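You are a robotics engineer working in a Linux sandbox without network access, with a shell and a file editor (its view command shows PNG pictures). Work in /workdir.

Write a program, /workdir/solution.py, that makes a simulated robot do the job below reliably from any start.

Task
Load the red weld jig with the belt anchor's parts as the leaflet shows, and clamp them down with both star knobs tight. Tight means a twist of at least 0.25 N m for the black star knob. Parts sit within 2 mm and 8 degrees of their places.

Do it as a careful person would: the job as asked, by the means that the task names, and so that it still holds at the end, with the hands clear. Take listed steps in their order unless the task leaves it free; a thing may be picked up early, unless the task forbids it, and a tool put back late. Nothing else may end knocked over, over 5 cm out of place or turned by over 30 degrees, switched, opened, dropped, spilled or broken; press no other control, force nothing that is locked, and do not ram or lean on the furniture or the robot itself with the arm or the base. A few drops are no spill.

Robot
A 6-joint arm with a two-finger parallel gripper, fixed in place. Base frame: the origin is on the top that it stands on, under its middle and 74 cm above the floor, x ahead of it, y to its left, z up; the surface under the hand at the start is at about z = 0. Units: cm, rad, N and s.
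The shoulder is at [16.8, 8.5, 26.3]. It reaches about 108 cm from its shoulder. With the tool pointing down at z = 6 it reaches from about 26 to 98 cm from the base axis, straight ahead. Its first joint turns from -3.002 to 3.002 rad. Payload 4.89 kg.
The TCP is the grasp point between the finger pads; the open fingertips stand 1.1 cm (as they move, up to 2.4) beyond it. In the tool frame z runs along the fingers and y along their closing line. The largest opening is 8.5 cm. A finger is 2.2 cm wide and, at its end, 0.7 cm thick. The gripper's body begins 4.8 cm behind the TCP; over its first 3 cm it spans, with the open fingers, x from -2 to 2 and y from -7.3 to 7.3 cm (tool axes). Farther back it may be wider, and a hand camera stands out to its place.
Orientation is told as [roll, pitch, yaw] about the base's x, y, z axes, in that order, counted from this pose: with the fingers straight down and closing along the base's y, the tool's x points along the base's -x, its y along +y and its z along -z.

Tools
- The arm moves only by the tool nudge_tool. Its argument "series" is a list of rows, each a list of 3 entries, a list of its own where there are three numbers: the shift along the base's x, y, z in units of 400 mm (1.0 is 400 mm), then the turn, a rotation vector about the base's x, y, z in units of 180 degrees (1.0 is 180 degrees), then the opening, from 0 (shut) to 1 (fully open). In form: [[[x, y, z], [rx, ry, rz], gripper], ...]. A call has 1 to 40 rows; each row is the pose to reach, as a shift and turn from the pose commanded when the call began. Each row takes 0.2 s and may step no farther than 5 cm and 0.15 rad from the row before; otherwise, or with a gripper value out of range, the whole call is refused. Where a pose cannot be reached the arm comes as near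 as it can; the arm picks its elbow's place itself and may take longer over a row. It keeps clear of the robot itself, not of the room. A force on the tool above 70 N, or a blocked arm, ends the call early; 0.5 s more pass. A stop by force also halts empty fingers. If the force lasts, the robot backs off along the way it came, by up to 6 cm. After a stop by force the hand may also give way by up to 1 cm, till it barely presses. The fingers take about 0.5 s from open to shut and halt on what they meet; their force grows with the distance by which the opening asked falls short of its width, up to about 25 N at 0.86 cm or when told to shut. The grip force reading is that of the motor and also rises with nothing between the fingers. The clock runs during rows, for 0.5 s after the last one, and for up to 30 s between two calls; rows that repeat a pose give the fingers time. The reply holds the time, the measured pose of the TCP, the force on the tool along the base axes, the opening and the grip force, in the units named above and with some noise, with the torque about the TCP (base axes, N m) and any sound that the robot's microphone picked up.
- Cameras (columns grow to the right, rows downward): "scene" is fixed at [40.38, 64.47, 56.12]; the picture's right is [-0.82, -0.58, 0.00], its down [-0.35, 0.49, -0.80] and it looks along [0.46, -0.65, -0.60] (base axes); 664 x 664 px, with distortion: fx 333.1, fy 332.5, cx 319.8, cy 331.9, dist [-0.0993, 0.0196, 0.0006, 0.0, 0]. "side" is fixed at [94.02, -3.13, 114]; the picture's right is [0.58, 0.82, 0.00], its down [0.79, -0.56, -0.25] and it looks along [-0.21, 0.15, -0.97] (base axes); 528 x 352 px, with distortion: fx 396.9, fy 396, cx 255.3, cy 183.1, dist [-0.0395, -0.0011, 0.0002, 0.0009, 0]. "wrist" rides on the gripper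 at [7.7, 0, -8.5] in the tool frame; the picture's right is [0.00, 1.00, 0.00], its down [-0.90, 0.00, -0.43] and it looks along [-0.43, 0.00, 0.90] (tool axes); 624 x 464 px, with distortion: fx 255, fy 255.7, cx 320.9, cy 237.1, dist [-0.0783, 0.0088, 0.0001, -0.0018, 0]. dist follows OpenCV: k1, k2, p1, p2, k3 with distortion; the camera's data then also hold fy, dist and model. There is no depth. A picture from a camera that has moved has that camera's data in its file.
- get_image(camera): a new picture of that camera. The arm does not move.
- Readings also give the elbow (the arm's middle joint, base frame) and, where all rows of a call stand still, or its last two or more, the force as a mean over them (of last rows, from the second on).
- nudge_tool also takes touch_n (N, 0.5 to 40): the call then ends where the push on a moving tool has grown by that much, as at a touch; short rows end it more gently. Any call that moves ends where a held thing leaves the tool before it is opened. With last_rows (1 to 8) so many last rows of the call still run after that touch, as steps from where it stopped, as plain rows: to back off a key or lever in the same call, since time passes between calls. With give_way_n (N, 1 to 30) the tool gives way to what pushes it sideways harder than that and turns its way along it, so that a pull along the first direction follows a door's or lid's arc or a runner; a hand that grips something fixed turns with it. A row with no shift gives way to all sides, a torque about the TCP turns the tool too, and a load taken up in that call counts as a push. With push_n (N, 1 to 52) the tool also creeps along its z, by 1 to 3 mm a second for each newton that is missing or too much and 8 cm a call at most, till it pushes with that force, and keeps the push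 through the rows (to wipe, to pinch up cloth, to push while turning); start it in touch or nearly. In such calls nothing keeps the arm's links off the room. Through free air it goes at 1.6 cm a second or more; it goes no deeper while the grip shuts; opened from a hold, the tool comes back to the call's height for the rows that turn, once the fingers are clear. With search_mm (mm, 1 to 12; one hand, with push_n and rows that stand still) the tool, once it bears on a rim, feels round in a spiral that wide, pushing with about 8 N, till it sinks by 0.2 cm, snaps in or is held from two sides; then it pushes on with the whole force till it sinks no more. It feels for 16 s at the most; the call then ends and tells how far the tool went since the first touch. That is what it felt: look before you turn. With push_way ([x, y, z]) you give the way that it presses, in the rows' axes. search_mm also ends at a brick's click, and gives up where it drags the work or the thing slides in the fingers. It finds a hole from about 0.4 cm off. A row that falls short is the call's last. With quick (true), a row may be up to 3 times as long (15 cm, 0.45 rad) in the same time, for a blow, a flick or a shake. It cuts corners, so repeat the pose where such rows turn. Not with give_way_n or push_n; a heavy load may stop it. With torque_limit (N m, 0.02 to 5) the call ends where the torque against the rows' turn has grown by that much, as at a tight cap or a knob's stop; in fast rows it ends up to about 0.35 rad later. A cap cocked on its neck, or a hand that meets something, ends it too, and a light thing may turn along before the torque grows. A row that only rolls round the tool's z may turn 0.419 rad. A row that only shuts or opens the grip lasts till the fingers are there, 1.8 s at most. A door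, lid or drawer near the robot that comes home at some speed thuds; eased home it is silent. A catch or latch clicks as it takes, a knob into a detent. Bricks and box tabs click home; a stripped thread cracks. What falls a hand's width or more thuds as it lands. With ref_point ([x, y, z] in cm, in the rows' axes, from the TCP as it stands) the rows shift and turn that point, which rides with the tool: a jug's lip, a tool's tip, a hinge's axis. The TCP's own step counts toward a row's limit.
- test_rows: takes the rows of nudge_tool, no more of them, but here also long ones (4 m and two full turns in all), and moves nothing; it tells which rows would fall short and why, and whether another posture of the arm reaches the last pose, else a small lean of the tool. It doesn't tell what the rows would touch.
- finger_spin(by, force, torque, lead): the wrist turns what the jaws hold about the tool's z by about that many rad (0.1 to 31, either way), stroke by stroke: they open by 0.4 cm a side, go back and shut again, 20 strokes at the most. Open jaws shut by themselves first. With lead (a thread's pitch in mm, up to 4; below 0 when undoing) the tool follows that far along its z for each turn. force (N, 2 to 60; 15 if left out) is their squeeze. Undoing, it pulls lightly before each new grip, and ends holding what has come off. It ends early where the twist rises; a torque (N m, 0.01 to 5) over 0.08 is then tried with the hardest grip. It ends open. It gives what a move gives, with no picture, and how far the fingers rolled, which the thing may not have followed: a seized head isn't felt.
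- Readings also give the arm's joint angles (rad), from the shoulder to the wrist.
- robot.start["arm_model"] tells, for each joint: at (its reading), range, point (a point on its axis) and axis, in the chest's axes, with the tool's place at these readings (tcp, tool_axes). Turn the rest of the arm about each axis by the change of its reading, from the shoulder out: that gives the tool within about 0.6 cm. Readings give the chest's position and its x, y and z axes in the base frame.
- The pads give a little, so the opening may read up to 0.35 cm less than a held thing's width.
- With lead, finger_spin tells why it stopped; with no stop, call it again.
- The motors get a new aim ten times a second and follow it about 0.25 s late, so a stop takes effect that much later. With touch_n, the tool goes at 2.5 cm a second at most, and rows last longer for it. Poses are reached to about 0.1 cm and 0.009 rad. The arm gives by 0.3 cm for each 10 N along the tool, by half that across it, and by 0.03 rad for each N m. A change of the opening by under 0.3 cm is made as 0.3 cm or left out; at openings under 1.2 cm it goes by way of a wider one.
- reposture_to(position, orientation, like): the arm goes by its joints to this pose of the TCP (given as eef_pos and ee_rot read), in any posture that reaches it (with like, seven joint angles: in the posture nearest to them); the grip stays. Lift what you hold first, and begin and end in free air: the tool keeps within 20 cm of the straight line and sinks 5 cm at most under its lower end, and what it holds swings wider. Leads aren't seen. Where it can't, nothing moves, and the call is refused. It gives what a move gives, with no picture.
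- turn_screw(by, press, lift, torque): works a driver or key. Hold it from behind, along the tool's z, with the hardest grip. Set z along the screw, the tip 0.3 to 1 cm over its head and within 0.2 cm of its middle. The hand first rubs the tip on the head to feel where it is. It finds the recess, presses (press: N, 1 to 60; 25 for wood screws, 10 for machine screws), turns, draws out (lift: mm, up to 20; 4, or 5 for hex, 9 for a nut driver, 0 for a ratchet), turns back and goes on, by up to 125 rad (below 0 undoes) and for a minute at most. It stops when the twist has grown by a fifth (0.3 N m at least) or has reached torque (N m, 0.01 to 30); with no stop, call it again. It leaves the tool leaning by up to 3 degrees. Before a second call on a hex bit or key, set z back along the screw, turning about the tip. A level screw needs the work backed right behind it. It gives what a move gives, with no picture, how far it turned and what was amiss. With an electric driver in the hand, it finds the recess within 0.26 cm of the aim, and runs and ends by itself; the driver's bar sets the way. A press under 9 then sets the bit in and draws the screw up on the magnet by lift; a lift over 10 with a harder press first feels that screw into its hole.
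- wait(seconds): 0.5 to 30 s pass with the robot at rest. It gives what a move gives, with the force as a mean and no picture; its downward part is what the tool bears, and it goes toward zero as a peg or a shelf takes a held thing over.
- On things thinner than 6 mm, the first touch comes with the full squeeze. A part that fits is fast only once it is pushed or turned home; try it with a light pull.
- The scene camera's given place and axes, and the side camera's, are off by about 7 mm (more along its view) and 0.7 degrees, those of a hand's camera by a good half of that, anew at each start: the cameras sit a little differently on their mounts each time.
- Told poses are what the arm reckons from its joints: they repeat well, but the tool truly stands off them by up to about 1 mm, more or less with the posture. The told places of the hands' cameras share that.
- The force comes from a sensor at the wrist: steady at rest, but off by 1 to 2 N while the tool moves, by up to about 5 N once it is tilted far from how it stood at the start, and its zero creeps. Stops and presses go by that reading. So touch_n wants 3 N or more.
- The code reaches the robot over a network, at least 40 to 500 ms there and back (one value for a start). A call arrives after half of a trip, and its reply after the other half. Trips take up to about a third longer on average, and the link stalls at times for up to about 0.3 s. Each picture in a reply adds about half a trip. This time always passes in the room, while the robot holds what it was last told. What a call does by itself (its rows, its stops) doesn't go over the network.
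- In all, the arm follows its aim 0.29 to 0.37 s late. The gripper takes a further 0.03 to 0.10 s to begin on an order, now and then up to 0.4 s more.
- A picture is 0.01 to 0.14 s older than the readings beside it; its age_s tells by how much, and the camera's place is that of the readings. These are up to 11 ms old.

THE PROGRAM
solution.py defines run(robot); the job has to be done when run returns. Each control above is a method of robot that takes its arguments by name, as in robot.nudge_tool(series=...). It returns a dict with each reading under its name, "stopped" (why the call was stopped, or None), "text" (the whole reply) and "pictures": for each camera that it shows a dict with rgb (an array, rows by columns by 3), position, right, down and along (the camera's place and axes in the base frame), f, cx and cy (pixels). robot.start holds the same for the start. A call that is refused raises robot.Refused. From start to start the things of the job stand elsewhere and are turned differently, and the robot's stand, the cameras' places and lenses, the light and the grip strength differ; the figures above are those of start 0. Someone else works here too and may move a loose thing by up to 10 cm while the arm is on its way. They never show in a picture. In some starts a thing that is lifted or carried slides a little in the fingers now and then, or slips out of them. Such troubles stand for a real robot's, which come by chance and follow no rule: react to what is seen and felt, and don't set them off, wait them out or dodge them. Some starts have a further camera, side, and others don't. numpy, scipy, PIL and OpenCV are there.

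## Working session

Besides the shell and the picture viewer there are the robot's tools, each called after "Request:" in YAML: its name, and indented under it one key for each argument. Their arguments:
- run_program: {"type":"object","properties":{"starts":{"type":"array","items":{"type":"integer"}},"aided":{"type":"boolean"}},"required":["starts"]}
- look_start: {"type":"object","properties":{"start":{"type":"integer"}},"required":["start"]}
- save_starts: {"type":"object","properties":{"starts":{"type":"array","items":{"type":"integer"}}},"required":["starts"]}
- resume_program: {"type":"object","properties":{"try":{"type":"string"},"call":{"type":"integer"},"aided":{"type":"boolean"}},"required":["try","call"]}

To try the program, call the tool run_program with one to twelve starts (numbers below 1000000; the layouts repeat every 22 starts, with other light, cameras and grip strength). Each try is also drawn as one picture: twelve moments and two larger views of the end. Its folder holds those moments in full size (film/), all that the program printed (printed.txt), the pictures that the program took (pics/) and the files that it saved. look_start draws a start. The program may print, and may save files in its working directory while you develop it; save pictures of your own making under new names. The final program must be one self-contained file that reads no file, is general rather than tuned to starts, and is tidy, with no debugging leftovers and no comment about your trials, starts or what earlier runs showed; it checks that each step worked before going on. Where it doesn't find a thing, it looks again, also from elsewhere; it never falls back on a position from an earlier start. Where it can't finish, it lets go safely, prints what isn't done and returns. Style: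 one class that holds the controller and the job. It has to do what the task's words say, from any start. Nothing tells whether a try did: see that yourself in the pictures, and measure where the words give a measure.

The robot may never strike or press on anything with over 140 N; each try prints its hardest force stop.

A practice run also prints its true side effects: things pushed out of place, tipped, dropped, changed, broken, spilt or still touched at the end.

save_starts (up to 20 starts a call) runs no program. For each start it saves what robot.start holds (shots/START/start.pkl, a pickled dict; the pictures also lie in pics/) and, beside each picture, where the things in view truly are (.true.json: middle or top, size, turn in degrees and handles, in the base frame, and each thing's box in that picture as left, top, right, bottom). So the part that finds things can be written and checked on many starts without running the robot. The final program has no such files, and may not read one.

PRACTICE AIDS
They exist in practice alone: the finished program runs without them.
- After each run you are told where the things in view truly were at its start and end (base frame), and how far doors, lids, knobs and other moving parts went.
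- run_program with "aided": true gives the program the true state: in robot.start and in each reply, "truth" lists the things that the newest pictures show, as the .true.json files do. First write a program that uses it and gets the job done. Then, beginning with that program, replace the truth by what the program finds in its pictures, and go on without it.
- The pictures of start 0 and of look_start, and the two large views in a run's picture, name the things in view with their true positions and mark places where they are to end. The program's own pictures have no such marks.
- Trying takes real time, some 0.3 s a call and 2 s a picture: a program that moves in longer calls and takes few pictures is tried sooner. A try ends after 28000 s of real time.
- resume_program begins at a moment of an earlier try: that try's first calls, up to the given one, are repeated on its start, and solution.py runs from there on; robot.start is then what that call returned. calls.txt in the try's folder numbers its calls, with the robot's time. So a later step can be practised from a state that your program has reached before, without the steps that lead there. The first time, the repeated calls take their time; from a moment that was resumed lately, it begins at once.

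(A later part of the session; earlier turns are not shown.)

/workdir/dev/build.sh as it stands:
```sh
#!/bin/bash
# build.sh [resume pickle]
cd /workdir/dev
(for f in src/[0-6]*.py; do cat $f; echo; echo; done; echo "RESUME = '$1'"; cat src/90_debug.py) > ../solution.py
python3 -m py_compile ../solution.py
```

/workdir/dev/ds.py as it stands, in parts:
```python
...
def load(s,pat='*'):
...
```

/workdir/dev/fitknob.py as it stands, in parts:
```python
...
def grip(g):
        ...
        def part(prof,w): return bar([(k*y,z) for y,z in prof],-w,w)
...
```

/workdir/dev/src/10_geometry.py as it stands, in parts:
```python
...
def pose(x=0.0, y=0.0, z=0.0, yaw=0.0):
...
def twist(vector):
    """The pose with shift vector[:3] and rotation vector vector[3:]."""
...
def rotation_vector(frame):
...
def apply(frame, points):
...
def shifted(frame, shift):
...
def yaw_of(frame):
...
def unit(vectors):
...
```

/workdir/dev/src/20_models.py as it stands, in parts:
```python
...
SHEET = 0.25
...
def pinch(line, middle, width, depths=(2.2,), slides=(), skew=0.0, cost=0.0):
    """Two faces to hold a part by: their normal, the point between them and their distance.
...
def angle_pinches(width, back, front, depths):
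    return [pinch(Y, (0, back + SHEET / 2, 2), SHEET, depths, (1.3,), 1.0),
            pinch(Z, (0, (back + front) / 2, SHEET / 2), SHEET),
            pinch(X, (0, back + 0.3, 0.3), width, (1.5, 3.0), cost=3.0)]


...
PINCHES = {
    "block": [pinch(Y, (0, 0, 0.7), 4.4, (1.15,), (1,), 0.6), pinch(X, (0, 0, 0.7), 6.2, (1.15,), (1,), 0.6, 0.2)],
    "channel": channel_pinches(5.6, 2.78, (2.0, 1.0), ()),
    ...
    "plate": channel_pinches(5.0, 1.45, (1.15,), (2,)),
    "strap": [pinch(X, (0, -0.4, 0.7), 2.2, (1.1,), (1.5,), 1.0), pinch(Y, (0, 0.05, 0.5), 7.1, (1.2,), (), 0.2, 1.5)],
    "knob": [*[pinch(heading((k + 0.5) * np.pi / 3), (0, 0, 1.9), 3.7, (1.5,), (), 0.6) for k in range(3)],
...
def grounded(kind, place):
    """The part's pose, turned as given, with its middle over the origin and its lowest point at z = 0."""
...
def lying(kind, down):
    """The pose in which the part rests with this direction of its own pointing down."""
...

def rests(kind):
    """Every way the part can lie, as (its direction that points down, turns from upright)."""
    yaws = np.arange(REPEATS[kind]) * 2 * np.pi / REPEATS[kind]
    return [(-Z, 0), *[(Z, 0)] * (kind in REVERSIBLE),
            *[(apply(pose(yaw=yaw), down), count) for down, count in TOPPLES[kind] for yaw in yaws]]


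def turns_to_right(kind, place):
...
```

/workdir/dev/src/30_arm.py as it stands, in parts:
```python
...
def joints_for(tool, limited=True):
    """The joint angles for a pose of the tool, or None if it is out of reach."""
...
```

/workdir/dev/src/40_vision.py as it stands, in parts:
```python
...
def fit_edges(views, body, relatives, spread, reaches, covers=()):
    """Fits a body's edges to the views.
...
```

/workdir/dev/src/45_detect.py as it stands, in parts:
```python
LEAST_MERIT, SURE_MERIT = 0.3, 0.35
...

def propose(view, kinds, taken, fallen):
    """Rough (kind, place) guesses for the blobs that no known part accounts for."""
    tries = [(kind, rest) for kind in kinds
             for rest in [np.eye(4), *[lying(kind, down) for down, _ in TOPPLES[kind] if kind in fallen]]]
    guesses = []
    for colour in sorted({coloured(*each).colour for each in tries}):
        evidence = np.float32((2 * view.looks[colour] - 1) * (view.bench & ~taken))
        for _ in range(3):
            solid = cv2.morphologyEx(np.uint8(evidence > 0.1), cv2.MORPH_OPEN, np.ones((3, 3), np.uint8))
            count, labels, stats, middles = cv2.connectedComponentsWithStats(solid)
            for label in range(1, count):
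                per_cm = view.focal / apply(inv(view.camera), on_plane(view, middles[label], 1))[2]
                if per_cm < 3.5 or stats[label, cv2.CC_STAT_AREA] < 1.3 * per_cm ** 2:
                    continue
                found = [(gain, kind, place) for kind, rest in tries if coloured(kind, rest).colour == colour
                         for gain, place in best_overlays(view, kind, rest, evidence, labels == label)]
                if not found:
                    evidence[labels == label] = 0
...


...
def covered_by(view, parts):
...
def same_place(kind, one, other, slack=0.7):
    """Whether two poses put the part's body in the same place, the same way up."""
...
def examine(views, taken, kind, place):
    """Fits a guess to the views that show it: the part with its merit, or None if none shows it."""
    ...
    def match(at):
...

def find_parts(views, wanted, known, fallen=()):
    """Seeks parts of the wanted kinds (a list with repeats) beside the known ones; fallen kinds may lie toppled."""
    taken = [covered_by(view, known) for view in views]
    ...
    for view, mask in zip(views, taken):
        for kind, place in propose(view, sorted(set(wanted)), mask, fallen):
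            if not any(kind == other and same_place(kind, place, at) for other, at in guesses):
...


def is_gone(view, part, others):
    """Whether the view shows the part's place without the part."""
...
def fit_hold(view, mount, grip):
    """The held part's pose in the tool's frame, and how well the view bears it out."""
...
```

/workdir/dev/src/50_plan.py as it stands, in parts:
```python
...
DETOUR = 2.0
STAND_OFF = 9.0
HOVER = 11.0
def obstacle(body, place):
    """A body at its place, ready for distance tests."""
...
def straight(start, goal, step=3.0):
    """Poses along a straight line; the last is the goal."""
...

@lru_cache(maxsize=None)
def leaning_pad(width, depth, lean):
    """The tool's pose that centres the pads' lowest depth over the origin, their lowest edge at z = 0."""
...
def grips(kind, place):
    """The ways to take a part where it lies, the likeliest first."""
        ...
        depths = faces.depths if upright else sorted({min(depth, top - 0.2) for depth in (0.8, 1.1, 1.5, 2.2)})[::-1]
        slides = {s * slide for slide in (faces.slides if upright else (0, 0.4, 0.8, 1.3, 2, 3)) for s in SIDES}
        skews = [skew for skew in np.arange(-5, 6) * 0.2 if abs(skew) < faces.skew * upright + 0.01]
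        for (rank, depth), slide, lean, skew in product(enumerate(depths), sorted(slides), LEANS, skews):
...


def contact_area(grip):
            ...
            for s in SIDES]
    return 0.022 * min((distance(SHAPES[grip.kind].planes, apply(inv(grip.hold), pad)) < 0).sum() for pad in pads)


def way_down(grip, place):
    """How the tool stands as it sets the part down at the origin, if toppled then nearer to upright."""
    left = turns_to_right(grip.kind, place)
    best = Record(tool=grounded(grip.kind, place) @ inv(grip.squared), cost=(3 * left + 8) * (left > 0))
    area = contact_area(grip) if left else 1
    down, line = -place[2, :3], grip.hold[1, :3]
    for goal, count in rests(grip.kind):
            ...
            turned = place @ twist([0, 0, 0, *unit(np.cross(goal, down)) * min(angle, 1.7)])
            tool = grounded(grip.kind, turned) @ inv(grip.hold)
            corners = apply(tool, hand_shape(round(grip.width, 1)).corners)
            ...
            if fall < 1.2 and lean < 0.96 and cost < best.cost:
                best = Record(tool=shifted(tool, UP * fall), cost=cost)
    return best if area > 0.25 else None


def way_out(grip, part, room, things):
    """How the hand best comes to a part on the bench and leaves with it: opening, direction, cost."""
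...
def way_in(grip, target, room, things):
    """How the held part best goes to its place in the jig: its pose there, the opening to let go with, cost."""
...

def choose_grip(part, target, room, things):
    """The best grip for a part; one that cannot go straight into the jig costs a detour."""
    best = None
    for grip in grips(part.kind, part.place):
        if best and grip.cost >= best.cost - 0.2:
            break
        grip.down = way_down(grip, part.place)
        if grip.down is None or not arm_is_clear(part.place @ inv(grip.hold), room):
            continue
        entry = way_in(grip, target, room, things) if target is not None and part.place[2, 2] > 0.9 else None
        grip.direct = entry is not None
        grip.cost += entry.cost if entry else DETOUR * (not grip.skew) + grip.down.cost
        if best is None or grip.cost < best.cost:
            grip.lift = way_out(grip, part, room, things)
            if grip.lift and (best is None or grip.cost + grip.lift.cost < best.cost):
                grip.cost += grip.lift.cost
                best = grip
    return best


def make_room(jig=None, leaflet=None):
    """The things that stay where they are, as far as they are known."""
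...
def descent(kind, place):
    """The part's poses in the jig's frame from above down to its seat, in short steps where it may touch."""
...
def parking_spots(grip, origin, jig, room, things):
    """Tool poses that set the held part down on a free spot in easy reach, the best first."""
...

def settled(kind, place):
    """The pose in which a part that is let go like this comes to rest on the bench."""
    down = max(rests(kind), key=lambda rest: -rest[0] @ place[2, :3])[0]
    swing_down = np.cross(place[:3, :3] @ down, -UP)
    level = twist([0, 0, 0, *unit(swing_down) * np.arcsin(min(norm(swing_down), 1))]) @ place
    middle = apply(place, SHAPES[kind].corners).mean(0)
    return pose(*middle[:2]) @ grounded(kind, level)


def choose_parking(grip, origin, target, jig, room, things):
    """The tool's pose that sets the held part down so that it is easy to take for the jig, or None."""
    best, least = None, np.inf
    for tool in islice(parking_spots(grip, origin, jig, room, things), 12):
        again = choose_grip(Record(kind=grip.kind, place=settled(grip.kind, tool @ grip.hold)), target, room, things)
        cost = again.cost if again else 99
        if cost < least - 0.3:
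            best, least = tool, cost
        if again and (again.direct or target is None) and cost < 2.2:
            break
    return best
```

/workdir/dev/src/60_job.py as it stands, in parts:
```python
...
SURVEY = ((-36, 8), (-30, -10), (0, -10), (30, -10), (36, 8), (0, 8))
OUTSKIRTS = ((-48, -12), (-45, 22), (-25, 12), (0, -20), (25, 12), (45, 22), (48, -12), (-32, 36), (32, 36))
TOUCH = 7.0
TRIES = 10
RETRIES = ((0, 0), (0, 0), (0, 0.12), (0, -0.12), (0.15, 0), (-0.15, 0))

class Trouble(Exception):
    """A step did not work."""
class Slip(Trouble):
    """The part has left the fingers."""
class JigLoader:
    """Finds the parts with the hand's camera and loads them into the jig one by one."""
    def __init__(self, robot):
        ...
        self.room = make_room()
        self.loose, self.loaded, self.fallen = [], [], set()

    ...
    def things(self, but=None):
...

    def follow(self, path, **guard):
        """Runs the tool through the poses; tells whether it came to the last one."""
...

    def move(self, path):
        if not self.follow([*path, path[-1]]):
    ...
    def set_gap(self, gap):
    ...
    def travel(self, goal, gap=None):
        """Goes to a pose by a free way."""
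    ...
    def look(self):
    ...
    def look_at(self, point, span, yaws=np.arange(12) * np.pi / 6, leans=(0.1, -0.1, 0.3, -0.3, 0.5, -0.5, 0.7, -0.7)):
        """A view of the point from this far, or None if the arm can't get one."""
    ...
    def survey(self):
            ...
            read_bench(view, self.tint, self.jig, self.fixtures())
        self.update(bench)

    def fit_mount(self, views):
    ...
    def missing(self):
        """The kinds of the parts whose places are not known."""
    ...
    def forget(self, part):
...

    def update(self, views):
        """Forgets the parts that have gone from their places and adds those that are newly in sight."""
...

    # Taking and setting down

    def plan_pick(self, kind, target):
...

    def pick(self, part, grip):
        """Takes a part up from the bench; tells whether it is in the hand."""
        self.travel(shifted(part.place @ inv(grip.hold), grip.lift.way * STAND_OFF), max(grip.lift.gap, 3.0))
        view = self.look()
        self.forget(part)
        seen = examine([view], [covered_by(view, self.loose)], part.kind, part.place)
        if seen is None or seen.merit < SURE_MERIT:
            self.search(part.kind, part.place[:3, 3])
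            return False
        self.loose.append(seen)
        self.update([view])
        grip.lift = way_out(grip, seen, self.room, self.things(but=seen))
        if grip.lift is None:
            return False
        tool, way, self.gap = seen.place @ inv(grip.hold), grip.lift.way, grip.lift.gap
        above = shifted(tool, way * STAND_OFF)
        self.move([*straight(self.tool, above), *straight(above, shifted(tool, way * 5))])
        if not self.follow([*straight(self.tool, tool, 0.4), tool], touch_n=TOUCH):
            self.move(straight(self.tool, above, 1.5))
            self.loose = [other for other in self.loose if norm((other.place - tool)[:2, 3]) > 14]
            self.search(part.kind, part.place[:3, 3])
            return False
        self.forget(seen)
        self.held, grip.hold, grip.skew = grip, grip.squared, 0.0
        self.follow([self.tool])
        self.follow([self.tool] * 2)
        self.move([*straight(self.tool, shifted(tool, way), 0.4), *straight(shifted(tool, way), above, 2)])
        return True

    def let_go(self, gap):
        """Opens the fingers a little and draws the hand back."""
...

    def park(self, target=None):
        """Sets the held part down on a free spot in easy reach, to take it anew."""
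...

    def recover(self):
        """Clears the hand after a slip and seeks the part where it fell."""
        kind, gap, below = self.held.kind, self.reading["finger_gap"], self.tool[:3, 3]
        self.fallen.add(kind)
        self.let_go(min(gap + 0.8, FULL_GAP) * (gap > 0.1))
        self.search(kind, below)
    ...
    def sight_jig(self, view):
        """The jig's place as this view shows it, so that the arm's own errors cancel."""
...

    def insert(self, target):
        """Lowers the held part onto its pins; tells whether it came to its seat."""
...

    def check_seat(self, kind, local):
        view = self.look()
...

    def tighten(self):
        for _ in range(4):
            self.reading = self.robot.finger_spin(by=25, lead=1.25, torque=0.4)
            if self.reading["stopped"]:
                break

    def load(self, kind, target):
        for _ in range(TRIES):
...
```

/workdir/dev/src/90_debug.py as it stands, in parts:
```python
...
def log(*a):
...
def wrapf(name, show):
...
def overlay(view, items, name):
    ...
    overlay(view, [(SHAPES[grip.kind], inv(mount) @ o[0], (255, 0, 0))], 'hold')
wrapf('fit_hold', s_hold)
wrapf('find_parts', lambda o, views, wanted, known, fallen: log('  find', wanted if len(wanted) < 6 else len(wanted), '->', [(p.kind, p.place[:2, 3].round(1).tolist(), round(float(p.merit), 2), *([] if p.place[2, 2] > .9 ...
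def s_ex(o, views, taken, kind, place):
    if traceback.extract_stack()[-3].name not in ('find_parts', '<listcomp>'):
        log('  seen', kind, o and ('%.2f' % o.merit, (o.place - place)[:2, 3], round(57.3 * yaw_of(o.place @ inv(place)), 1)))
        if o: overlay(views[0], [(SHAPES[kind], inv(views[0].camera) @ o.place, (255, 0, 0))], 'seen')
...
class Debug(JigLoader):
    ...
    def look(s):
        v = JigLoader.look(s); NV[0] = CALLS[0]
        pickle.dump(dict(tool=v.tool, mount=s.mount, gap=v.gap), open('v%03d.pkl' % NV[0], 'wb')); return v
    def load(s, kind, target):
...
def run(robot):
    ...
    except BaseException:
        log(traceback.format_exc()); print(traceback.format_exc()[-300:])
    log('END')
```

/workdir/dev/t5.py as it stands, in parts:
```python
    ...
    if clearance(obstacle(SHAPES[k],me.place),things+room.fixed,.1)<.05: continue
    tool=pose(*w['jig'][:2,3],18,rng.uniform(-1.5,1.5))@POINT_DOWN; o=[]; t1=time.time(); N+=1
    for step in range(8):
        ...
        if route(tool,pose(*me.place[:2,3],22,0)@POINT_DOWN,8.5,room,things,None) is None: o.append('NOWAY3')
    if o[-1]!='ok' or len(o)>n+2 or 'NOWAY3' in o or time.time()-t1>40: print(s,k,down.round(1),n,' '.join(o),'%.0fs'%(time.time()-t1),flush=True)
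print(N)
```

```bash
cd /workdir/dev; pkill -f t5.py; python3 - <<'E'
p='src/50_plan.py'; s=open(p).read()
old=s[s.index("def settled"):]
new='''def settled(kind, place):
    """The pose in which a part that is let go like this comes to rest on the bench."""
    down, count = max(rests(kind), key=lambda rest: -rest[0] @ place[2, :3])
    axis = np.cross(place[:3, :3] @ down, -UP)
    level = twist([0, 0, 0, *unit(axis) * np.arcsin(min(norm(axis), 1))]) @ place
    middle = apply(place, SHAPES[kind].corners).mean(0)
    return pose(*middle[:2]) @ grounded(kind, level if count else pose(yaw=yaw_of(level)))


def choose_parking(grip, origin, target, jig, room, things):
    """The tool's pose that sets the held part down where the next grip gets it on, or None."""
    spots = list(islice(parking_spots(grip, origin, jig, room, things), 10))
    for tool in spots:
        place = settled(grip.kind, tool @ grip.hold)
        again = choose_grip(Record(kind=grip.kind, place=place), target, room, things)
        if again and (again.direct or again.down.rights or target is None):
            return tool
    return spots[0] if spots else None
'''
s=s.replace(old,new)
s=s.replace("inv(grip.squared), cost=(3 * left + 8) * (left > 0))","inv(grip.squared), cost=(3 * left + 8) * (left > 0), rights=False)")
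s=s.replace("best = Record(tool=shifted(tool, UP * fall), cost=cost)","best = Record(tool=shifted(tool, UP * fall), cost=cost, rights=True)")
open(p,'w').write(s)
E
sed -i 's/<500/<300/' t5.py; (timeout 500 python3 t5.py 1 > o1.txt & timeout 500 python3 t5.py 2 > o2.txt; wait); cat o1.txt o2.txt
```

```text
5 strap [1. 0. 0.] 1 NOGRIP r103 1s
2 bulkhead [0.  0.8 0.6] 3 NOGRIP r100 1s
58
```

```bash
cd /workdir/dev; python3 - <<'E'
p='src/50_plan.py'; s=open(p).read()
s=s.replace("if abs(skew) < faces.skew * upright + 0.01]","if abs(skew) < faces.skew + 0.01]")
s=s.replace("apply(inv(grip.hold), pad)","apply(inv(grip.squared), pad)").replace("down, line = -place[2, :3], grip.hold[1, :3]","down, line = -place[2, :3], grip.squared[1, :3]").replace("tool = grounded(grip.kind, turned) @ inv(grip.hold)","tool = grounded(grip.kind, turned) @ inv(grip.squared)")
old=s[s.index("def choose_grip"):s.index("def make_room")]
new='''def choose_grip(part, target, room, things):
    """The best grip for a part; one that cannot go straight into the jig costs a detour."""
    best, left = None, turns_to_right(part.kind, part.place)
    for grip in grips(part.kind, part.place):
        if best and grip.cost + 3 * left >= best.cost - 0.2:
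            break
        grip.down = joints_for(part.place @ inv(grip.hold)) is not None and way_down(grip, part.place)
        if not grip.down or (best and grip.cost + grip.down.cost >= best.cost):
            continue
        grip.lift = way_out(grip, part, room, things)
        if grip.lift:
            entry = None if left or target is None else way_in(grip, target, room, things)
            grip.direct = entry is not None
            grip.cost += grip.lift.cost + (entry.cost if entry else DETOUR * (not grip.skew) + grip.down.cost)
            if best is None or grip.cost < best.cost:
                best = grip
    return best


'''
s=s.replace(old,new)
open(p,'w').write(s)
E
sed -i 's/<300/<200/; s/time.time()-t1>40/time.time()-t1>15/' t5.py; sed -i 's/^    tool=pose(\*w/    print(s,k,down,file=sys.stderr,flush=True)\n&/' t5.py; (timeout 300 python3 t5.py 1 > o1.txt 2>e1.txt & timeout 300 python3 t5.py 2 > o2.txt 2>e2.txt; wait); cat o1.txt o2.txt; tail -n1 e1.txt e2.txt
```

```text
2 block [0. 1. 0.] 1 0 ok 16s
5 strap [1. 0. 0.] 1 NOGRIP r103 0s
7 nut [1. 0. 0.] 1 0 ok 18s
5 strap [1. 0. 0.] 1 1 0 ok 22s
7 plate [0. 0. 1.] 2 1 NOWAY2 31s
7 doubler [0. 1. 0.] 2 1 0 ok 17s
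26
4 bulkhead [1. 0. 0.] 1 0 ok 19s
==> e1.txt <==
8 tube [1. 0. 0.]

==> e2.txt <==
2 knob [0. 0. 1.]
```

```bash
cd /workdir/dev; cat > t6.py <<'E'
from ds import *
import cProfile,pstats,time
w=pickle.load(open('worlds/2.pkl','rb')); room=make_room(w['jig'],w['leaflet']); things=[obstacle(SHAPES[a],w['jig']@b) for a,b in PLAN[:17]]
for k,d,t in (('knob',Z,17),('tube',X,8),('nut',X,10)):
  me=Record(kind=k,place=w['jig']@pose(-28,-6,0,.3)@lying(k,d))
  pr=cProfile.Profile(); pr.enable(); g=choose_grip(me,w['jig']@PLAN[t][1],room,things[:t]); pr.disable(); print(k,g.cost,len(list(grips(k,me.place))))
  st=pstats.Stats(pr); 
  for f,v in sorted(st.stats.items(),key=lambda x:-x[1][3])[:8]: print('   ',f[2],v[0],'%.1f'%v[3])
E
python3 t6.py
```

```text
knob 16.0 35904
    choose_grip 1 29.6
    way_down 22896 22.7
    contact_area 22896 11.2
    <built-in method builtins.min> 62815 9.6
    <genexpr> 68688 8.9
    distance 51449 7.9
    <method 'reduce' of 'numpy.ufunc' objects> 385307 6.6
    rests 45793 5.9
tube 11.349712019920553 1496
    choose_grip 1 1.9
    way_out 223 1.2
    clearance 2509 0.7
    <built-in method builtins.min> 5583 0.6
    <method 'reduce' of 'numpy.ufunc' objects> 95936 0.5
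    way_down 424 0.5
    <genexpr> 1001 0.5
    distance 6846 0.3
nut 11.441100120092576 13464
    choose_grip 1 6.9
    way_down 6928 3.6
    contact_area 6928 1.4
    <built-in method builtins.min> 30596 1.3
    way_out 226 1.3
    grips 13465 1.1
    <method 'reduce' of 'numpy.ufunc' objects> 212087 0.9
    inv 70839 0.8
```

```bash
cd /workdir/dev; python3 - <<'E'
p='src/50_plan.py'; s=open(p).read()
s=s.replace("cost=(3 * left + 8) * (left > 0), rights=False)","cost=30.0 * (left > 0), rights=False)")
old=s[s.index("    best, left = None, turns_to_right"):s.index("        grip.lift = way_out(grip, part, room, things)")]
new='''    best, left, downs = None, turns_to_right(part.kind, part.place), {}
    for grip in grips(part.kind, part.place):
        if best and grip.cost + 3 * left >= best.cost - 0.2:
            break
        if grip.squared.tobytes() not in downs:
            downs[grip.squared.tobytes()] = way_down(grip, part.place)
        grip.down = downs[grip.squared.tobytes()]
        if not grip.down or (best and grip.cost + grip.down.cost >= best.cost):
            continue
'''
s=s.replace(old,new)
s=s.replace("(0, 0.4, 0.8, 1.3, 2, 3))","(0, 0.5, 1, 1.6, 2.5))")
open(p,'w').write(s)
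p='src/20_models.py'; s=open(p).read()
s=s.replace("def rests(kind):","@lru_cache(maxsize=None)\ndef rests(kind):")
s=s.replace('''    "strap": [pinch(X, (0, -0.4, 0.7), 2.2, (1.1,), (1.5,), 1.0), pinch(Y, (0, 0.05, 0.5), 7.1, (1.2,), (), 0.2, 1.5)],''','''    "strap": [pinch(X, (0, -0.4, 0.7), 2.2, (1.1,), (1.5,), 1.0), pinch(Y, (0, 0.05, 0.5), 7.1, (1.2,), (), 0.2, 1.5),
              pinch(Z, (0, -0.8, 0.69), 1.38, skew=1.0)],''')
s=s.replace('''(1.15,), (1,), 0.6, 0.2)],''','''(1.15,), (1,), 0.6, 0.2),
              pinch(Z, (0, 0, 0.7), 1.4, skew=1.0)],''')
s=s.replace("pinch(Z, (0, (back + front) / 2, SHEET / 2), SHEET),","pinch(Z, (0, (back + front) / 2, SHEET / 2), SHEET, skew=1.0),")
open(p,'w').write(s)

p='src/60_job.py'; s=open(p).read()
old=s[s.index("    def follow"):s.index("    def move")]
new='''    def follow(self, path, aim=None, **guard):
        """Runs the tool through the poses; tells whether it came to the last one.

        aim is the pose that was last commanded, needed where a contact holds the tool off it.
        """
        opening = 0.0 if self.held else self.gap / FULL_GAP
        for first in range(0, len(path), 40):
            stretch = path[first:first + 40]
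            start = self.tool if aim is None else [aim, *path][first]
            rows = [[((step - start)[:3, 3] / 40).tolist(), (rotation_vector(step @ inv(start)) / np.pi).tolist(),
                     opening] for step in stretch]
            self.reading = self.robot.nudge_tool(series=rows, **guard)
            if self.held and (self.reading["finger_gap"] < 0.1 or "left the tool" in str(self.reading["stopped"])):
                raise Slip(f"the {self.held.kind} slipped from the fingers")
            if self.reading["stopped"] or norm((self.tool - stretch[-1])[:3, 3]) > 0.5:
                return False
        return True

'''
s=s.replace(old,new)
s=s.replace("RETRIES = ((0, 0), (0, 0), (0, 0.12), (0, -0.12), (0.15, 0), (-0.15, 0))","WIGGLES = ((0, 0), (0, -0.1), (0, 0.1), (0, -0.2), (0, 0.2), (-0.15, 0), (0.15, 0))")
s=s.replace("TOUCH = 7.0","TOUCH = 8.0")
s=s.replace("self.loose, self.loaded, self.fallen = [], [], set()","self.loose, self.loaded = [], []")
s=s.replace("        self.update(bench)\n","        self.loose = find_parts(bench, self.missing(), [], toppled=False)\n")
old=s[s.index("    def update"):s.index("    # Taking and setting down")]
new='''    def drop_gone(self, view):
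        """Forgets the parts that the view no longer shows in their places, and returns them."""
        gone = [part for part in self.loose
                if is_gone(view, part, [other for other in self.loose if other is not part])]
        for part in gone:
            self.forget(part)
        return gone

    def search(self, kind, around=None):
        """Looks over the bench, first round a point, till a missing part of this kind shows."""
        spots = [apply(self.jig, [*spot, 0]) for spot in SURVEY + OUTSKIRTS]
        if around is not None:
            spots = [around * [1, 1, 0], *sorted(spots, key=lambda spot: norm(spot - around))]
        count = self.missing().count(kind)
        for spot in spots:
            if not count or self.missing().count(kind) < count:
                return
            first = self.look_at(spot, 30)
            if first:
                across = yaw_of(self.tool @ POINT_DOWN) + np.linspace(1.5, 2 * np.pi - 1.5, 7)
                views = [first, *filter(None, [self.look_at(spot, 30, across)])]
                for view in views:
                    self.drop_gone(view)
                self.loose += find_parts(views, self.missing(), self.loose, toppled=True)

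'''
s=s.replace(old,new)
old=s[s.index("    def pick"):s.index("    def let_go")]
new='''    def pick(self, part, grip):
        """Takes a part up from the bench; tells whether it is in the hand."""
        self.travel(shifted(part.place @ inv(grip.hold), grip.lift.way * STAND_OFF), max(grip.lift.gap, 3.0))
        view = self.look()
        others = [other for other in self.loose if other is not part]
        seen = examine([view], [covered_by(view, others)], part.kind, part.place)
        if seen is None or seen.merit < SURE_MERIT:
            return self.seek_again([part])
        part.place = seen.place
        gone = [other for other in others if is_gone(view, other, [each for each in self.loose if each is not other])]
        grip.lift = way_out(grip, part, self.room, self.things(but=part))
        if gone or grip.lift is None:
            return self.seek_again(gone)
        tool, way, self.gap = part.place @ inv(grip.hold), grip.lift.way, grip.lift.gap
        above = shifted(tool, way * STAND_OFF)
        self.move([*straight(self.tool, above), *straight(above, shifted(tool, way * 5))])
        if self.follow([*straight(self.tool, tool, 0.4), tool], touch_n=TOUCH):
            self.set_gap(0.0)
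            self.follow([self.tool] * 2)
            if max(grip.width - 0.45, 0.1) < self.reading["finger_gap"] < grip.width + 0.3:
                self.held, self.loose, grip.hold, grip.skew = grip, others, grip.squared, 0.0
                self.move([*straight(self.tool, shifted(tool, way), 0.4), *straight(shifted(tool, way), above, 2)])
                return True
            self.set_gap(grip.lift.gap)
        self.move(straight(self.tool, above, 1.5))
        return self.seek_again([part] + [other for other in others if norm((other.place - tool)[:2, 3]) < 14])

'''
s=s.replace(old,new)
s=s.replace('''    # Taking and setting down
''','''    def seek_again(self, parts):
        """Forgets where these parts were and seeks them anew; the step at hand has to begin again."""
        for part in parts:
            self.forget(part)
        for part in parts:
            self.search(part.kind, part.place[:3, 3])
        return False

    # Taking and setting down
''')
s=s.replace("        self.fallen.add(kind)\n","")
old=s[s.index("    def insert"):s.index("    def check_seat")]
new='''    def lower(self, path):
        """Follows a path down to its end; where the part catches, yields to the pin or tries a little aside."""
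        aside, level = np.zeros(3), np.inf
        self.follow(path, touch_n=TOUCH)
        while self.tool[2, 3] > path[-1][2, 3] + 0.37:
            rest = [step for step in path if step[2, 3] < self.tool[2, 3]]
            here = shifted(rest[0], UP * (self.tool - rest[0])[2, 3])
            if here[2, 3] < level - 0.2:
                level, yielded, wiggles = here[2, 3], (self.tool - here)[:3, 3], list(WIGGLES)
            if not wiggles:
                return False
            aim, aside = shifted(here, aside), yielded + self.jig[:3, :2] @ wiggles.pop(0)
            steps = [shifted(step, aside) for step in [*(shifted(here, UP * rise) for rise in (0.3, 0.3, 0.15, 0)), *rest]]
            self.follow([shifted(aim, UP * 0.2), *steps], aim, touch_n=TOUCH)
        return True

    def insert(self, target):
        """Lowers the held part onto its pins; tells whether it came to its seat."""
        grip = self.held
        for _ in range(3):
            entry = way_in(grip, self.jig @ target, self.room, self.things())
            if entry is None:
                return False
            local = inv(self.jig) @ entry.place
            self.travel(shifted(entry.place, UP * (HOVER - local[2, 3])) @ inv(grip.hold))
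            view = self.look()
            before = self.tool @ grip.hold
            grip.hold, support = fit_hold(view, self.mount, grip)
            if support < 0.3:
                return False
            if not same_place(grip.kind, before, self.tool @ grip.hold, 0.4):
                continue
            jig = self.sight_jig(view)
            path = [jig @ step @ inv(grip.hold) for step in descent(grip.kind, local)]
            self.move(straight(self.tool, path[0]))
            if self.screw_down(path) if grip.kind == "knob" else self.lower(path):
                self.let_go(entry.gap)
                self.check_seat(grip.kind, local)
                self.loaded.append(Record(kind=grip.kind, place=self.jig @ local))
                return True
            self.move(straight(self.tool, shifted(self.tool, UP * (path[0] - self.tool)[2, 3]), 1.0))
        return False

'''
s=s.replace(old,new)
s=s.replace('''    def tighten(self):
''','''    def screw_down(self, path):
        self.follow(path, touch_n=5)
''').replace('''            if self.reading["stopped"]:
                break
''','''            if self.reading["stopped"]:
                break
        return True
''')
open(p,'w').write(s)
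p='src/45_detect.py'; s=open(p).read()
s=s.replace("if kind in fallen]]]","if toppled]]]").replace("taken, fallen):","taken, toppled):").replace("known, fallen=()):","known, toppled):").replace("; fallen kinds may lie toppled.","; if toppled, in any way up.").replace("mask, fallen)","mask, toppled)")
open(p,'w').write(s)
p='src/90_debug.py'; s=open(p).read()
s=s.replace("known, fallen: log","known, toppled: log")
s=s.replace("pickle.dump(dict(tool=v.tool, mount=s.mount, gap=v.gap)","pickle.dump(dict(tool=v.tool, mount=s.mount, gap=v.gap, hold=s.held and s.held.hold, held=s.held and s.held.kind, loose=[(p.kind, p.place) for p in s.loose], loaded=[(p.kind, p.place) for p in s.loaded])")
open(p,'w').write(s)
E
python3 t6.py | grep -v '^ '; grep -n "finger_spin" ../runs/010_start1/log.txt | cut -c1-600
```

```text
knob 16.229471441468583 29376
tube 12.3080809630987 1224
nut 10.789445456024236 11016
252:[369 t865 r1184]   ! finger_spin eef_pos: [47.1, 3.28, 10.93] ft_force: [-0.5, 0.1, -0.1] mean force: [-0.51, -0.13, -0.36] ft_torque: [-0.04, -0.08, -0.05] finger_gap: 5.51 finger_force: 0.1 fingers rolled: 18.326 strokes: 7
253:[370 t932 r1271]   ! finger_spin eef_pos: [47.1, 3.26, 10.71] ft_force: [-0.7, -0.5, -0.5] mean force: [-0.88, -0.33, -0.63] ft_torque: [0.06, -0.12, -0.01] finger_gap: 5.51 finger_force: 0.0 fingers rolled: 15.708 strokes: 6
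254:[371 t996 r1338]   ! finger_spin eef_pos: [47.09, 3.26, 10.61] ft_force: [-1.0, 0.0, -0.4] mean force: [-0.82, -0.06, -0.32] ft_torque: [-0.01, -0.13, -0.02] finger_gap: 5.51 finger_force: 0.0 fingers rolled: 3.944 strokes: 4 stopped: the twist at the wrist rose to the torque asked for
```

```bash
cd /workdir/dev; python3 - <<'E'
p='src/45_detect.py'; s=open(p).read()
s+='''

def fit_seat(view, kind, place, covers):
    """How far (x, y, z, yaw) a loaded part stands off its place, and how well the view bears that out."""
    def fit(start):
        return fit_edges([view], SHAPES[kind], lambda x: [inv(view.camera) @ pose(*x[:3]) @ start @ pose(yaw=x[3])],
                         (0.1, 0.1, 0.1, 0.05), (4, 3, 2, 2, 1.5), covers)

    yaws = np.arange(6) * np.pi / 18 if kind == "knob" else [0]
    return max((fit(place @ pose(yaw=yaw)) for yaw in yaws), key=lambda each: each[1])
'''
open(p,'w').write(s)
p='src/60_job.py'; s=open(p).read()
old=s[s.index("    def check_seat"):s.index("    def load")]
new='''    def is_seated(self, part, view):
        """Whether the view shows the part in its place in the jig."""
        jig = self.sight_jig(view)
        covers = [(JIG, jig), *((SHAPES[other.kind], other.place) for other in self.loaded if other is not part)]
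        error, support = fit_seat(view, part.kind, jig @ inv(self.jig) @ part.place, covers)
        return support > 0.45 and norm(error[:3]) < 0.2 and (abs(error[3]) < 0.12 or part.kind in ("knob", "tube"))

    def check_seat(self, part):
        """Looks at a part that has just been loaded, from other sides too if it does not show at once."""
        if self.is_seated(part, self.look()):
            return True
        for yaw in np.arange(4) * np.pi / 2:
            view = self.look_at(part.place[:3, 3], 22, yaw_of(self.jig) + yaw + np.array([0, 0.4, -0.4]))
            if view and self.is_seated(part, view):
                return True
        return False

    def screw_down(self, path):
        """Sets the held knob on its stud and turns it tight; tells whether it found the stud."""
        if self.follow(path, touch_n=5) or abs((self.tool - path[-1])[2, 3] - 0.12 - THREAD) > 0.35:
            return False
        self.held, rolled = None, 0.0
        while rolled < 2 * THREAD / PITCH * 2 * np.pi:
            self.reading = self.robot.finger_spin(by=25, lead=10 * PITCH, torque=TIGHT)
            rolled += max(abs(self.reading["fingers rolled"]), 3)
            if "rose to the torque" in self.reading["text"]:
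                return True
        raise Trouble("the knob does not come tight")

'''
s=s.replace(old,new)
s=s.replace('''                self.check_seat(grip.kind, local)
                self.loaded.append(Record(kind=grip.kind, place=self.jig @ local))
''','''                self.loaded.append(Record(kind=grip.kind, place=self.jig @ local))
                if not self.check_seat(self.loaded[-1]):
                    raise Trouble(f"the {grip.kind} is not in its seat")
''')
s=s.replace("TRIES = 10\n","TRIES = 12\nTHREAD, PITCH, TIGHT = 0.77, 0.125, 0.5\n")
open(p,'w').write(s)
p='src/90_debug.py'; s=open(p).read()
old=s[s.index("    def check_seat"):s.index("    def recover")]
s=s.replace(old,'')
s=s.replace("wrapf('fit_hold', s_hold)","""wrapf('fit_hold', s_hold)
def s_seat(o, view, kind, place, covers):
    x, sup = o; log('  seat', kind, x[:3], 'yaw %.1f sup %.2f' % (57.3 * x[3], sup))
    overlay(view, [(SHAPES[kind], inv(view.camera) @ pose(*x[:3]) @ place @ pose(yaw=x[3]), (255, 0, 0))], 'seat')
wrapf('fit_seat', s_seat)""")
s=s.replace("    def park(s","""    def lower(s, path):
        c = CALLS[0]; o = JigLoader.lower(s, path); log('  lower', o, 'calls', CALLS[0] - c, 'left %.2f' % ((s.tool - path[-1])[2, 3] - .12), 'aside', inv(s.jig)[:2, :3] @ (s.tool - path[-1])[:3, 3]); return o
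    def park(s""")
s=s.replace("print(traceback.format_exc()[-300:])","print(traceback.format_exc().strip().split('\\n')[-1])")
open(p,'w').write(s)
E
./build.sh; cat > sm.py <<'E'
import sys,re,glob
# compact digest of a run's log: only what is out of the ordinary
for name in sys.argv[1:]:
  for d in sorted(glob.glob(f'/workdir/runs/{name}')):
    L=open(d+'/log.txt').read().replace('np.float64','').replace('array','').split('\n'); print('==',d.split('/')[-1],L[-2][:30]); cur=''; sup={'seen':[],'hold':[],'seat':[]}
    for i,l in enumerate(L):
        m=re.match(r'\[(\d+) t\d+ r\d+\] +(.*)',l)
        if not m:
            if 'Error' in l or 'Trouble:' in l: print('   ',l[:200])
            continue
        c,t=m.groups(); o=None; num=lambda s:[float(x) for x in re.findall(r'-?\d+\.?\d*(?:e-?\d+)?',s)]
        if t.startswith('LOAD'): cur=t[5:]
        elif t.startswith('find'): o=t if not re.match(r'find \d',t) else 'find %s -> %d min %.2f'%(t.split()[1],t.count("('"),min(num(x)[2] for x in t.split("('")[1:]) if "('" in t else 0)
        elif t.startswith('pick '): o=t if 'park' in t else None
        elif t.startswith(('SLIP','picked False','park')): o=t.split(' F ')[0] if t!='park' else None
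        elif t.startswith('seen'):
            n=num(t); sup['seen'].append(n[0] if n else 0); o=t if not n or n[0]<.45 else None
        elif t.startswith('hold'):
            n=num(t); sup['hold'].append(n[0]); o=t if n[0]<.5 or max(map(abs,n[1:4]))>.35 or max(map(abs,n[4:7]))>3 else None
        elif t.startswith('seat'):
            n=num(t); sup['seat'].append(n[4]); o=t if n[4]<.6 or max(map(abs,n[:3]))>.12 or abs(n[3])>3 else None
        elif t.startswith('lower'): o=t if num(t)[0]>1 or 'False' in t else None
        elif t.startswith('!'):
            if 'finger_spin' in t: o='spin '+t[t.index('fingers rolled')+15:][:90] if 'stopped' in t else None
            elif 'left the tool' not in t and ('TOUCH' not in t or 'heard' in t or 'stops so' in t): o=t[:260]
        if o: print(' ',c,cur,'|',re.sub(r' +',' ',o)[:230])
    print('  min',{k:min(v,default=0) for k,v in sup.items()})
E
python3 sm.py 010_start11 | head -5
```

```text
== 010_start11 [151 t344 r430] END
  23  | find 19 -> 19 min 0.39
  72 3 bracket | SLIP bracket in jig [-49.5 3.35 12.18]
  78 3 bracket | find ['bracket'] -> [('bracket', [24.6, -8.6], 0.38)]
  87 3 bracket | hold bracket sup 0.60 d [-0.53 -0.02 1.17] [ 0. -4.9 0. ] gap 0.23
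```

Request:
run_program:
  starts: [11,12,13]

```text
start 11: the program ran to its end; ended at 414 s after 174 calls; force stops 0; side effects: none; picture: runs/013_start11/film.png
truly, at the start (base frame, cm): long channel middle [74.3, 9.6, 1.4], turned 48.0 degrees; deep doubler middle [30.1, 9.7, 2.1], turned 4.0 degrees; shallow closing plate middle [77.0, 40.7, 0.7], turned -28.0 degrees; copper backing block middle [49.5, -15.7, 0.7], turned -13.0 degrees; black bulkhead middle [49.4, 2.5, 2.0], turned -116.0 degrees; gold angle bracket middle [29.7, -8.0, 2.0], turned 75.0 degrees; crush tube middle [57.3, 32.2, 2.0], turned 156.0 degrees; square weld nut middle [23.2, -2.8, 0.4], turned 50.0 degrees; square weld nut middle [41.1, 16.5, 0.4], turned 23.0 degrees; yellow strap clamp middle [52.2, -6.8, 0.7], turned -104.0 degrees; copper backing block middle [90.7, 38.9, 0.7], turned 106.0 degrees; black bulkhead middle [83.2, 53.6, 2.0], turned 53.0 degrees; gold angle bracket middle [99.3, 48.5, 2.0], turned 133.0 degrees; crush tube middle [62.8, 37.6, 2.0], turned -45.0 degrees; square weld nut middle [94.6, 26.7, 0.4], turned 49.0 degrees; square weld nut middle [76.2, 55.4, 0.4], turned -19.0 degrees
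truly, at the end (base frame, cm): long channel middle [64.0, 20.8, 4.4], turned 45.0 degrees; deep doubler middle [30.1, 9.7, 2.1], turned 4.0 degrees; shallow closing plate middle [77.0, 40.7, 0.7], turned -28.0 degrees; copper backing block middle [57.4, 14.2, 2.3], turned -135.0 degrees; black bulkhead middle [49.4, 2.5, 2.0], turned -116.0 degrees; gold angle bracket middle [43.2, -21.6, 2.2], turned -12.0 degrees; crush tube middle [57.3, 32.2, 2.0], turned 156.0 degrees; square weld nut middle [23.2, -2.8, 0.4], turned 50.0 degrees; square weld nut middle [41.1, 16.5, 0.4], turned 23.0 degrees; yellow strap clamp middle [52.2, -6.8, 0.7], turned -104.0 degrees; copper backing block middle [70.7, 27.5, 2.3], turned 45.0 degrees; black bulkhead middle [83.2, 53.6, 2.0], turned 53.0 degrees; gold angle bracket middle [55.5, 19.4, 5.0], turned -135.0 degrees; crush tube middle [62.8, 37.6, 2.0], turned -45.0 degrees; square weld nut middle [94.6, 26.7, 0.4], turned 49.0 degrees; square weld nut middle [76.2, 55.4, 0.4], turned -19.0 degrees
<run_path>.Trouble: the arm stopped on its way

start 12: the program ran to its end; ended at 610 s after 239 calls; force stops 0; side effects: none; picture: runs/013_start12/film.png
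truly, at the start (base frame, cm): long channel middle [72.0, 11.3, 1.4], turned 48.0 degrees; deep doubler middle [43.6, 24.4, 2.1], turned 49.0 degrees; shallow closing plate middle [76.4, 71.5, 0.7], turned -23.0 degrees; copper backing block middle [27.3, 18.1, 0.7], turned -108.0 degrees; black bulkhead middle [56.0, -1.5, 2.0], turned 43.0 degrees; gold angle bracket middle [36.3, 5.5, 2.0], turned 91.0 degrees; crush tube middle [31.7, -5.9, 2.0], turned -16.0 degrees; square weld nut middle [47.7, 1.9, 0.5], turned -144.0 degrees; square weld nut middle [60.7, -4.1, 0.5], turned -91.0 degrees; yellow strap clamp middle [40.1, -13.2, 0.7], turned 76.0 degrees; copper backing block middle [52.1, 33.1, 0.7], turned 33.0 degrees; black bulkhead middle [80.1, 44.6, 2.0], turned 31.0 degrees; gold angle bracket middle [73.0, 49.5, 2.0], turned -15.0 degrees; crush tube middle [59.5, 41.7, 2.0], turned -170.0 degrees; square weld nut middle [82.3, 54.8, 0.5], turned -139.0 degrees; square weld nut middle [88.8, 39.4, 0.5], turned -11.0 degrees
truly, at the end (base frame, cm): long channel middle [60.5, 24.4, 4.4], turned 45.0 degrees; deep doubler middle [60.5, 24.4, 5.4], turned -135.0 degrees; shallow closing plate middle [76.4, 71.5, 0.7], turned -23.0 degrees; copper backing block middle [53.9, 17.7, 2.3], turned 45.0 degrees; black bulkhead middle [65.9, 29.7, 5.2], turned 135.0 degrees; gold angle bracket middle [52.0, 23.0, 5.0], turned -135.0 degrees; crush tube middle [62.4, 26.2, 5.5], turned -177.0 degrees; square weld nut middle [52.5, 16.5, 3.7], turned -135.0 degrees; square weld nut middle [68.5, 32.2, 3.7], turned -135.0 degrees; yellow strap clamp middle [40.1, -13.2, 0.7], turned 76.0 degrees; copper backing block middle [67.2, 31.0, 2.3], turned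 -135.0 degrees; black bulkhead middle [55.1, 19.0, 5.2], turned -46.0 degrees; gold angle bracket middle [61.9, 32.9, 5.0], turned -135.0 degrees; crush tube middle [58.7, 22.5, 5.5], turned -111.0 degrees; square weld nut middle [61.7, 33.1, 3.7], turned -45.0 degrees; square weld nut middle [51.8, 23.2, 3.7], turned -45.0 degrees
<run_path>.Trouble: the arm stopped on its way

start 13: the program ran to its end; ended at 1126 s after 359 calls; force stops 0; side effects: none; picture: runs/013_start13/film.png
truly, at the start (base frame, cm): long channel middle [61.9, 3.7, 1.4], turned -173.0 degrees; deep doubler middle [98.2, 0.3, 2.1], turned 161.0 degrees; shallow closing plate middle [28.9, -10.9, 0.8], turned -88.0 degrees; copper backing block middle [94.8, -16.6, 0.7], turned -93.0 degrees; black bulkhead middle [103.0, -18.8, 2.0], turned 134.0 degrees; gold angle bracket middle [93.0, -35.0, 2.0], turned 144.0 degrees; crush tube middle [89.6, -24.4, 2.0], turned 54.0 degrees; square weld nut middle [80.9, -17.4, 0.5], turned -141.0 degrees; square weld nut middle [87.6, -16.8, 0.5], turned -161.0 degrees; yellow strap clamp middle [84.7, -5.8, 0.7], turned 148.0 degrees; copper backing block middle [37.0, -7.9, 0.7], turned -29.0 degrees; black bulkhead middle [20.6, -7.7, 2.0], turned 34.0 degrees; gold angle bracket middle [16.9, -30.6, 2.0], turned -35.0 degrees; crush tube middle [37.8, -24.4, 2.0], turned -45.0 degrees; square weld nut middle [43.4, 2.3, 0.5], turned 121.0 degrees; square weld nut middle [26.7, -18.7, 0.5], turned 6.0 degrees
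truly, at the end (base frame, cm): long channel middle [60.0, -14.5, 4.5], turned -180.0 degrees; deep doubler middle [60.0, -14.4, 5.5], turned 0.0 degrees; shallow closing plate middle [60.0, -14.4, 8.3], turned 0.0 degrees; copper backing block middle [50.6, -14.5, 2.3], turned 0.0 degrees; black bulkhead middle [67.6, -14.4, 5.3], turned 90.0 degrees; gold angle bracket middle [53.0, -19.5, 5.0], turned 0.0 degrees; crush tube middle [57.4, -14.5, 5.6], turned 55.0 degrees; square weld nut middle [71.2, -14.5, 3.8], turned 180.0 degrees; square weld nut middle [48.8, -14.5, 3.8], turned -180.0 degrees; yellow strap clamp middle [50.6, -9.0, 6.5], turned -180.0 degrees; copper backing block middle [69.4, -14.5, 2.3], turned 0.0 degrees; black bulkhead middle [52.4, -14.5, 5.3], turned -90.0 degrees; gold angle bracket middle [67.0, -19.6, 5.0], turned 0.0 degrees; crush tube middle [62.6, -14.5, 5.6], turned -43.0 degrees; square weld nut middle [67.0, -19.9, 3.7], turned 90.0 degrees; square weld nut middle [53.0, -19.9, 3.7], turned 90.0 degrees
```

```bash
cd /workdir/dev; python3 sm.py '013_*'; for s in 11 12; do grep -v '^ *[~^]' ../runs/013_start$s/log.txt | tail -22 | cut -c1-260 | grep -v File; done
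```

```text
== 013_start11 [174 t414 r557] END
  23  | find 19 -> 19 min 0.39
  73 3 bracket | SLIP bracket in jig [-45.79 -2.27 15.9 ]
  79 3 bracket | find ['bracket'] -> [('bracket', [30.9, -15.4], 0.6, 'DOWN', [-0.0, -1.0, -0.0])]
  79 3 bracket | pick bracket [99.47 48.69] lean 38 w 0.2 skew 0.8 gap 4.4 cost 4.8 park
  95 3 bracket | find ['bracket'] -> [('bracket', [48.8, -17.4], 0.58)]
  113 3 bracket | lower False calls 8 left 0.34 aside [ 0.13 -0.06]
  121 4 bracket | pick bracket [ 30.9 -15.43] lean 58 w 0.2 skew 0.0 gap 2.0 cost 8.7 park
  137 4 bracket | find ['bracket'] -> []
  141 4 bracket | find ['bracket'] -> [('bracket', [41.3, -23.6], 0.33, 'DOWN', [1.0, -0.0, -0.0])]
  141 4 bracket | pick bracket [ 41.26 -23.61] lean 38 w 0.2 skew 0.0 gap 2.0 cost 6.5 park
  157 4 bracket | find ['bracket'] -> [('bracket', [44.6, -19.1], 0.68, 'DOWN', [-0.0, -1.0, -0.0])]
  157 4 bracket | pick bracket [ 44.64 -19.14] lean 58 w 0.2 skew 0.0 gap 2.0 cost 8.7 park
  173 4 bracket | find ['bracket'] -> [('bracket', [43.7, -23.8], 0.33, 'DOWN', [1.0, -0.0, -0.0])]
  173 4 bracket | pick bracket [ 43.73 -23.78] lean 52 w 0.2 skew 0.0 gap 2.0 cost 6.2 park
  174 4 bracket | ! nudge_tool eef_pos: [47.8, -3.65, 7.73] ft_force: [0.3, 0.8, 1.0] ft_torque: [-0.03, 0.16, -0.13] finger_gap: 3.04 finger_force: 0.1 out of reach, approached as far as the arm can: row 16 (row 16: the arm would meet the robot's 
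    <run_path>.Trouble: the arm stopped on its way
  min {'seen': 0.48, 'hold': 0.63, 'seat': 0.78}
== 013_start12 [239 t610 r872] END
  23  | find 19 -> 19 min 0.47
  60 2 channel | find ['channel'] -> [('channel', [77.0, 14.3], 0.64)]
  60 2 channel | picked False gap 8.51
  130 6 bulkhead | lower True calls 4 left -0.00 aside [0.04 0.07]
  147 7 bulkhead | lower True calls 4 left -0.05 aside [ 0.01 -0.02]
  234 14 plate | pick plate [76.22 71.38] lean 24 w 0.2 skew 0.6 gap 3.6 cost 5.0 park
    <run_path>.Trouble: the arm stopped on its way
  min {'seen': 0.51, 'hold': 0.66, 'seat': 0.71}
== 013_start13 [359 t1126 r1526] END
  23  | find 19 -> 19 min 0.54
  60 2 channel | hold channel sup 0.76 d [-0.02 -0.03 0.46] [0.1 0.2 0.1] gap 5.61
  81 4 bracket | pick bracket [ 93.22 -34.78] lean 17 w 0.2 skew -0.2 gap 2.5 cost 3.2 park
  97 4 bracket | find ['bracket'] -> [('bracket', [26.2, -34.4], 0.73)]
  127 6 bulkhead | picked False gap 3.03
  155 7 bulkhead | lower True calls 3 left 0.03 aside [-0.01 -0.16]
  207 11 nut | SLIP nut in jig [ 16.55 -16.75 6.24]
  213 11 nut | find ['nut'] -> [('nut', [43.4, 2.2], 0.77)]
  253 13 nut | find ['nut', 'plate', 'knob'] -> [('knob', [38.8, -16.9], 0.7), ('nut', [18.4, -15.1], 0.69), ('plate', [28.9, -10.9], 0.62)]
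  253 13 nut | picked False gap 8.53
  253 13 nut | pick nut [ 18.35 -15.08] lean 38 w 1.9 skew -0.2 gap 4.1 cost 3.9 park
  269 13 nut | find ['nut'] -> [('nut', [26.0, -34.5], 0.68)]
  339 17 knob | spin 3.944 strokes: 4 stopped: the twist at the wrist rose to the torque asked for
  342 17 knob | seat knob [ 0.06 -0.01 0.03] yaw 3.1 sup 0.79
  356 18 knob | spin 6.737 strokes: 5 stopped: the twist at the wrist rose to the torque asked for
  min {'seen': 0.51, 'hold': 0.55, 'seat': 0.62}
[173 t406 r550]  pick bracket [ 43.73 -23.78] lean 52 w 0.2 skew 0.0 gap 2.0 cost 6.2 park
[174 t406 r557]   ! nudge_tool eef_pos: [47.8, -3.65, 7.73] ft_force: [0.3, 0.8, 1.0] ft_torque: [-0.03, 0.16, -0.13] finger_gap: 3.04 finger_force: 0.1 out of reach, approached as far as the arm can: row 16 (row 16: the arm would meet the robot's body; short 
[174 t414 r557] Traceback (most recent call last):
    else: j.work()
    self.load(kind, target)
    log('LOAD', n, kind); return JigLoader.load(s, kind, target)
    if self.pick(part, grip):
    o = JigLoader.pick(s, part, grip); log(' picked', o, 'gap', s.reading['finger_gap'], 'F', s.reading['ft_force']); return o
    self.travel(shifted(part.place @ inv(grip.hold), grip.lift.way * STAND_OFF), max(grip.lift.gap, 3.0))
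    self.move(path)
    raise Trouble("the arm stopped on its way")
<run_path>.Trouble: the arm stopped on its way

[174 t414 r557] END
[234 t596 r855] LOAD 14 plate
[234 t596 r855]  pick plate [76.22 71.38] lean 24 w 0.2 skew 0.6 gap 3.6 cost 5.0 park
[236 t601 r862]   seen plate ('0.51', array([0.03, 0.03]), np.float64(0.3))
[238 t604 r869]   guarded end F [0.3, 0.3, 0.0] gap 3.65
[239 t610 r872] Traceback (most recent call last):
    else: j.work()
    self.load(kind, target)
    log('LOAD', n, kind); return JigLoader.load(s, kind, target)
    if self.pick(part, grip):
    o = JigLoader.pick(s, part, grip); log(' picked', o, 'gap', s.reading['finger_gap'], 'F', s.reading['ft_force']); return o
    self.move(straight(self.tool, above, 1.5))
    raise Trouble("the arm stopped on its way")
<run_path>.Trouble: the arm stopped on its way

[239 t610 r872] END
```

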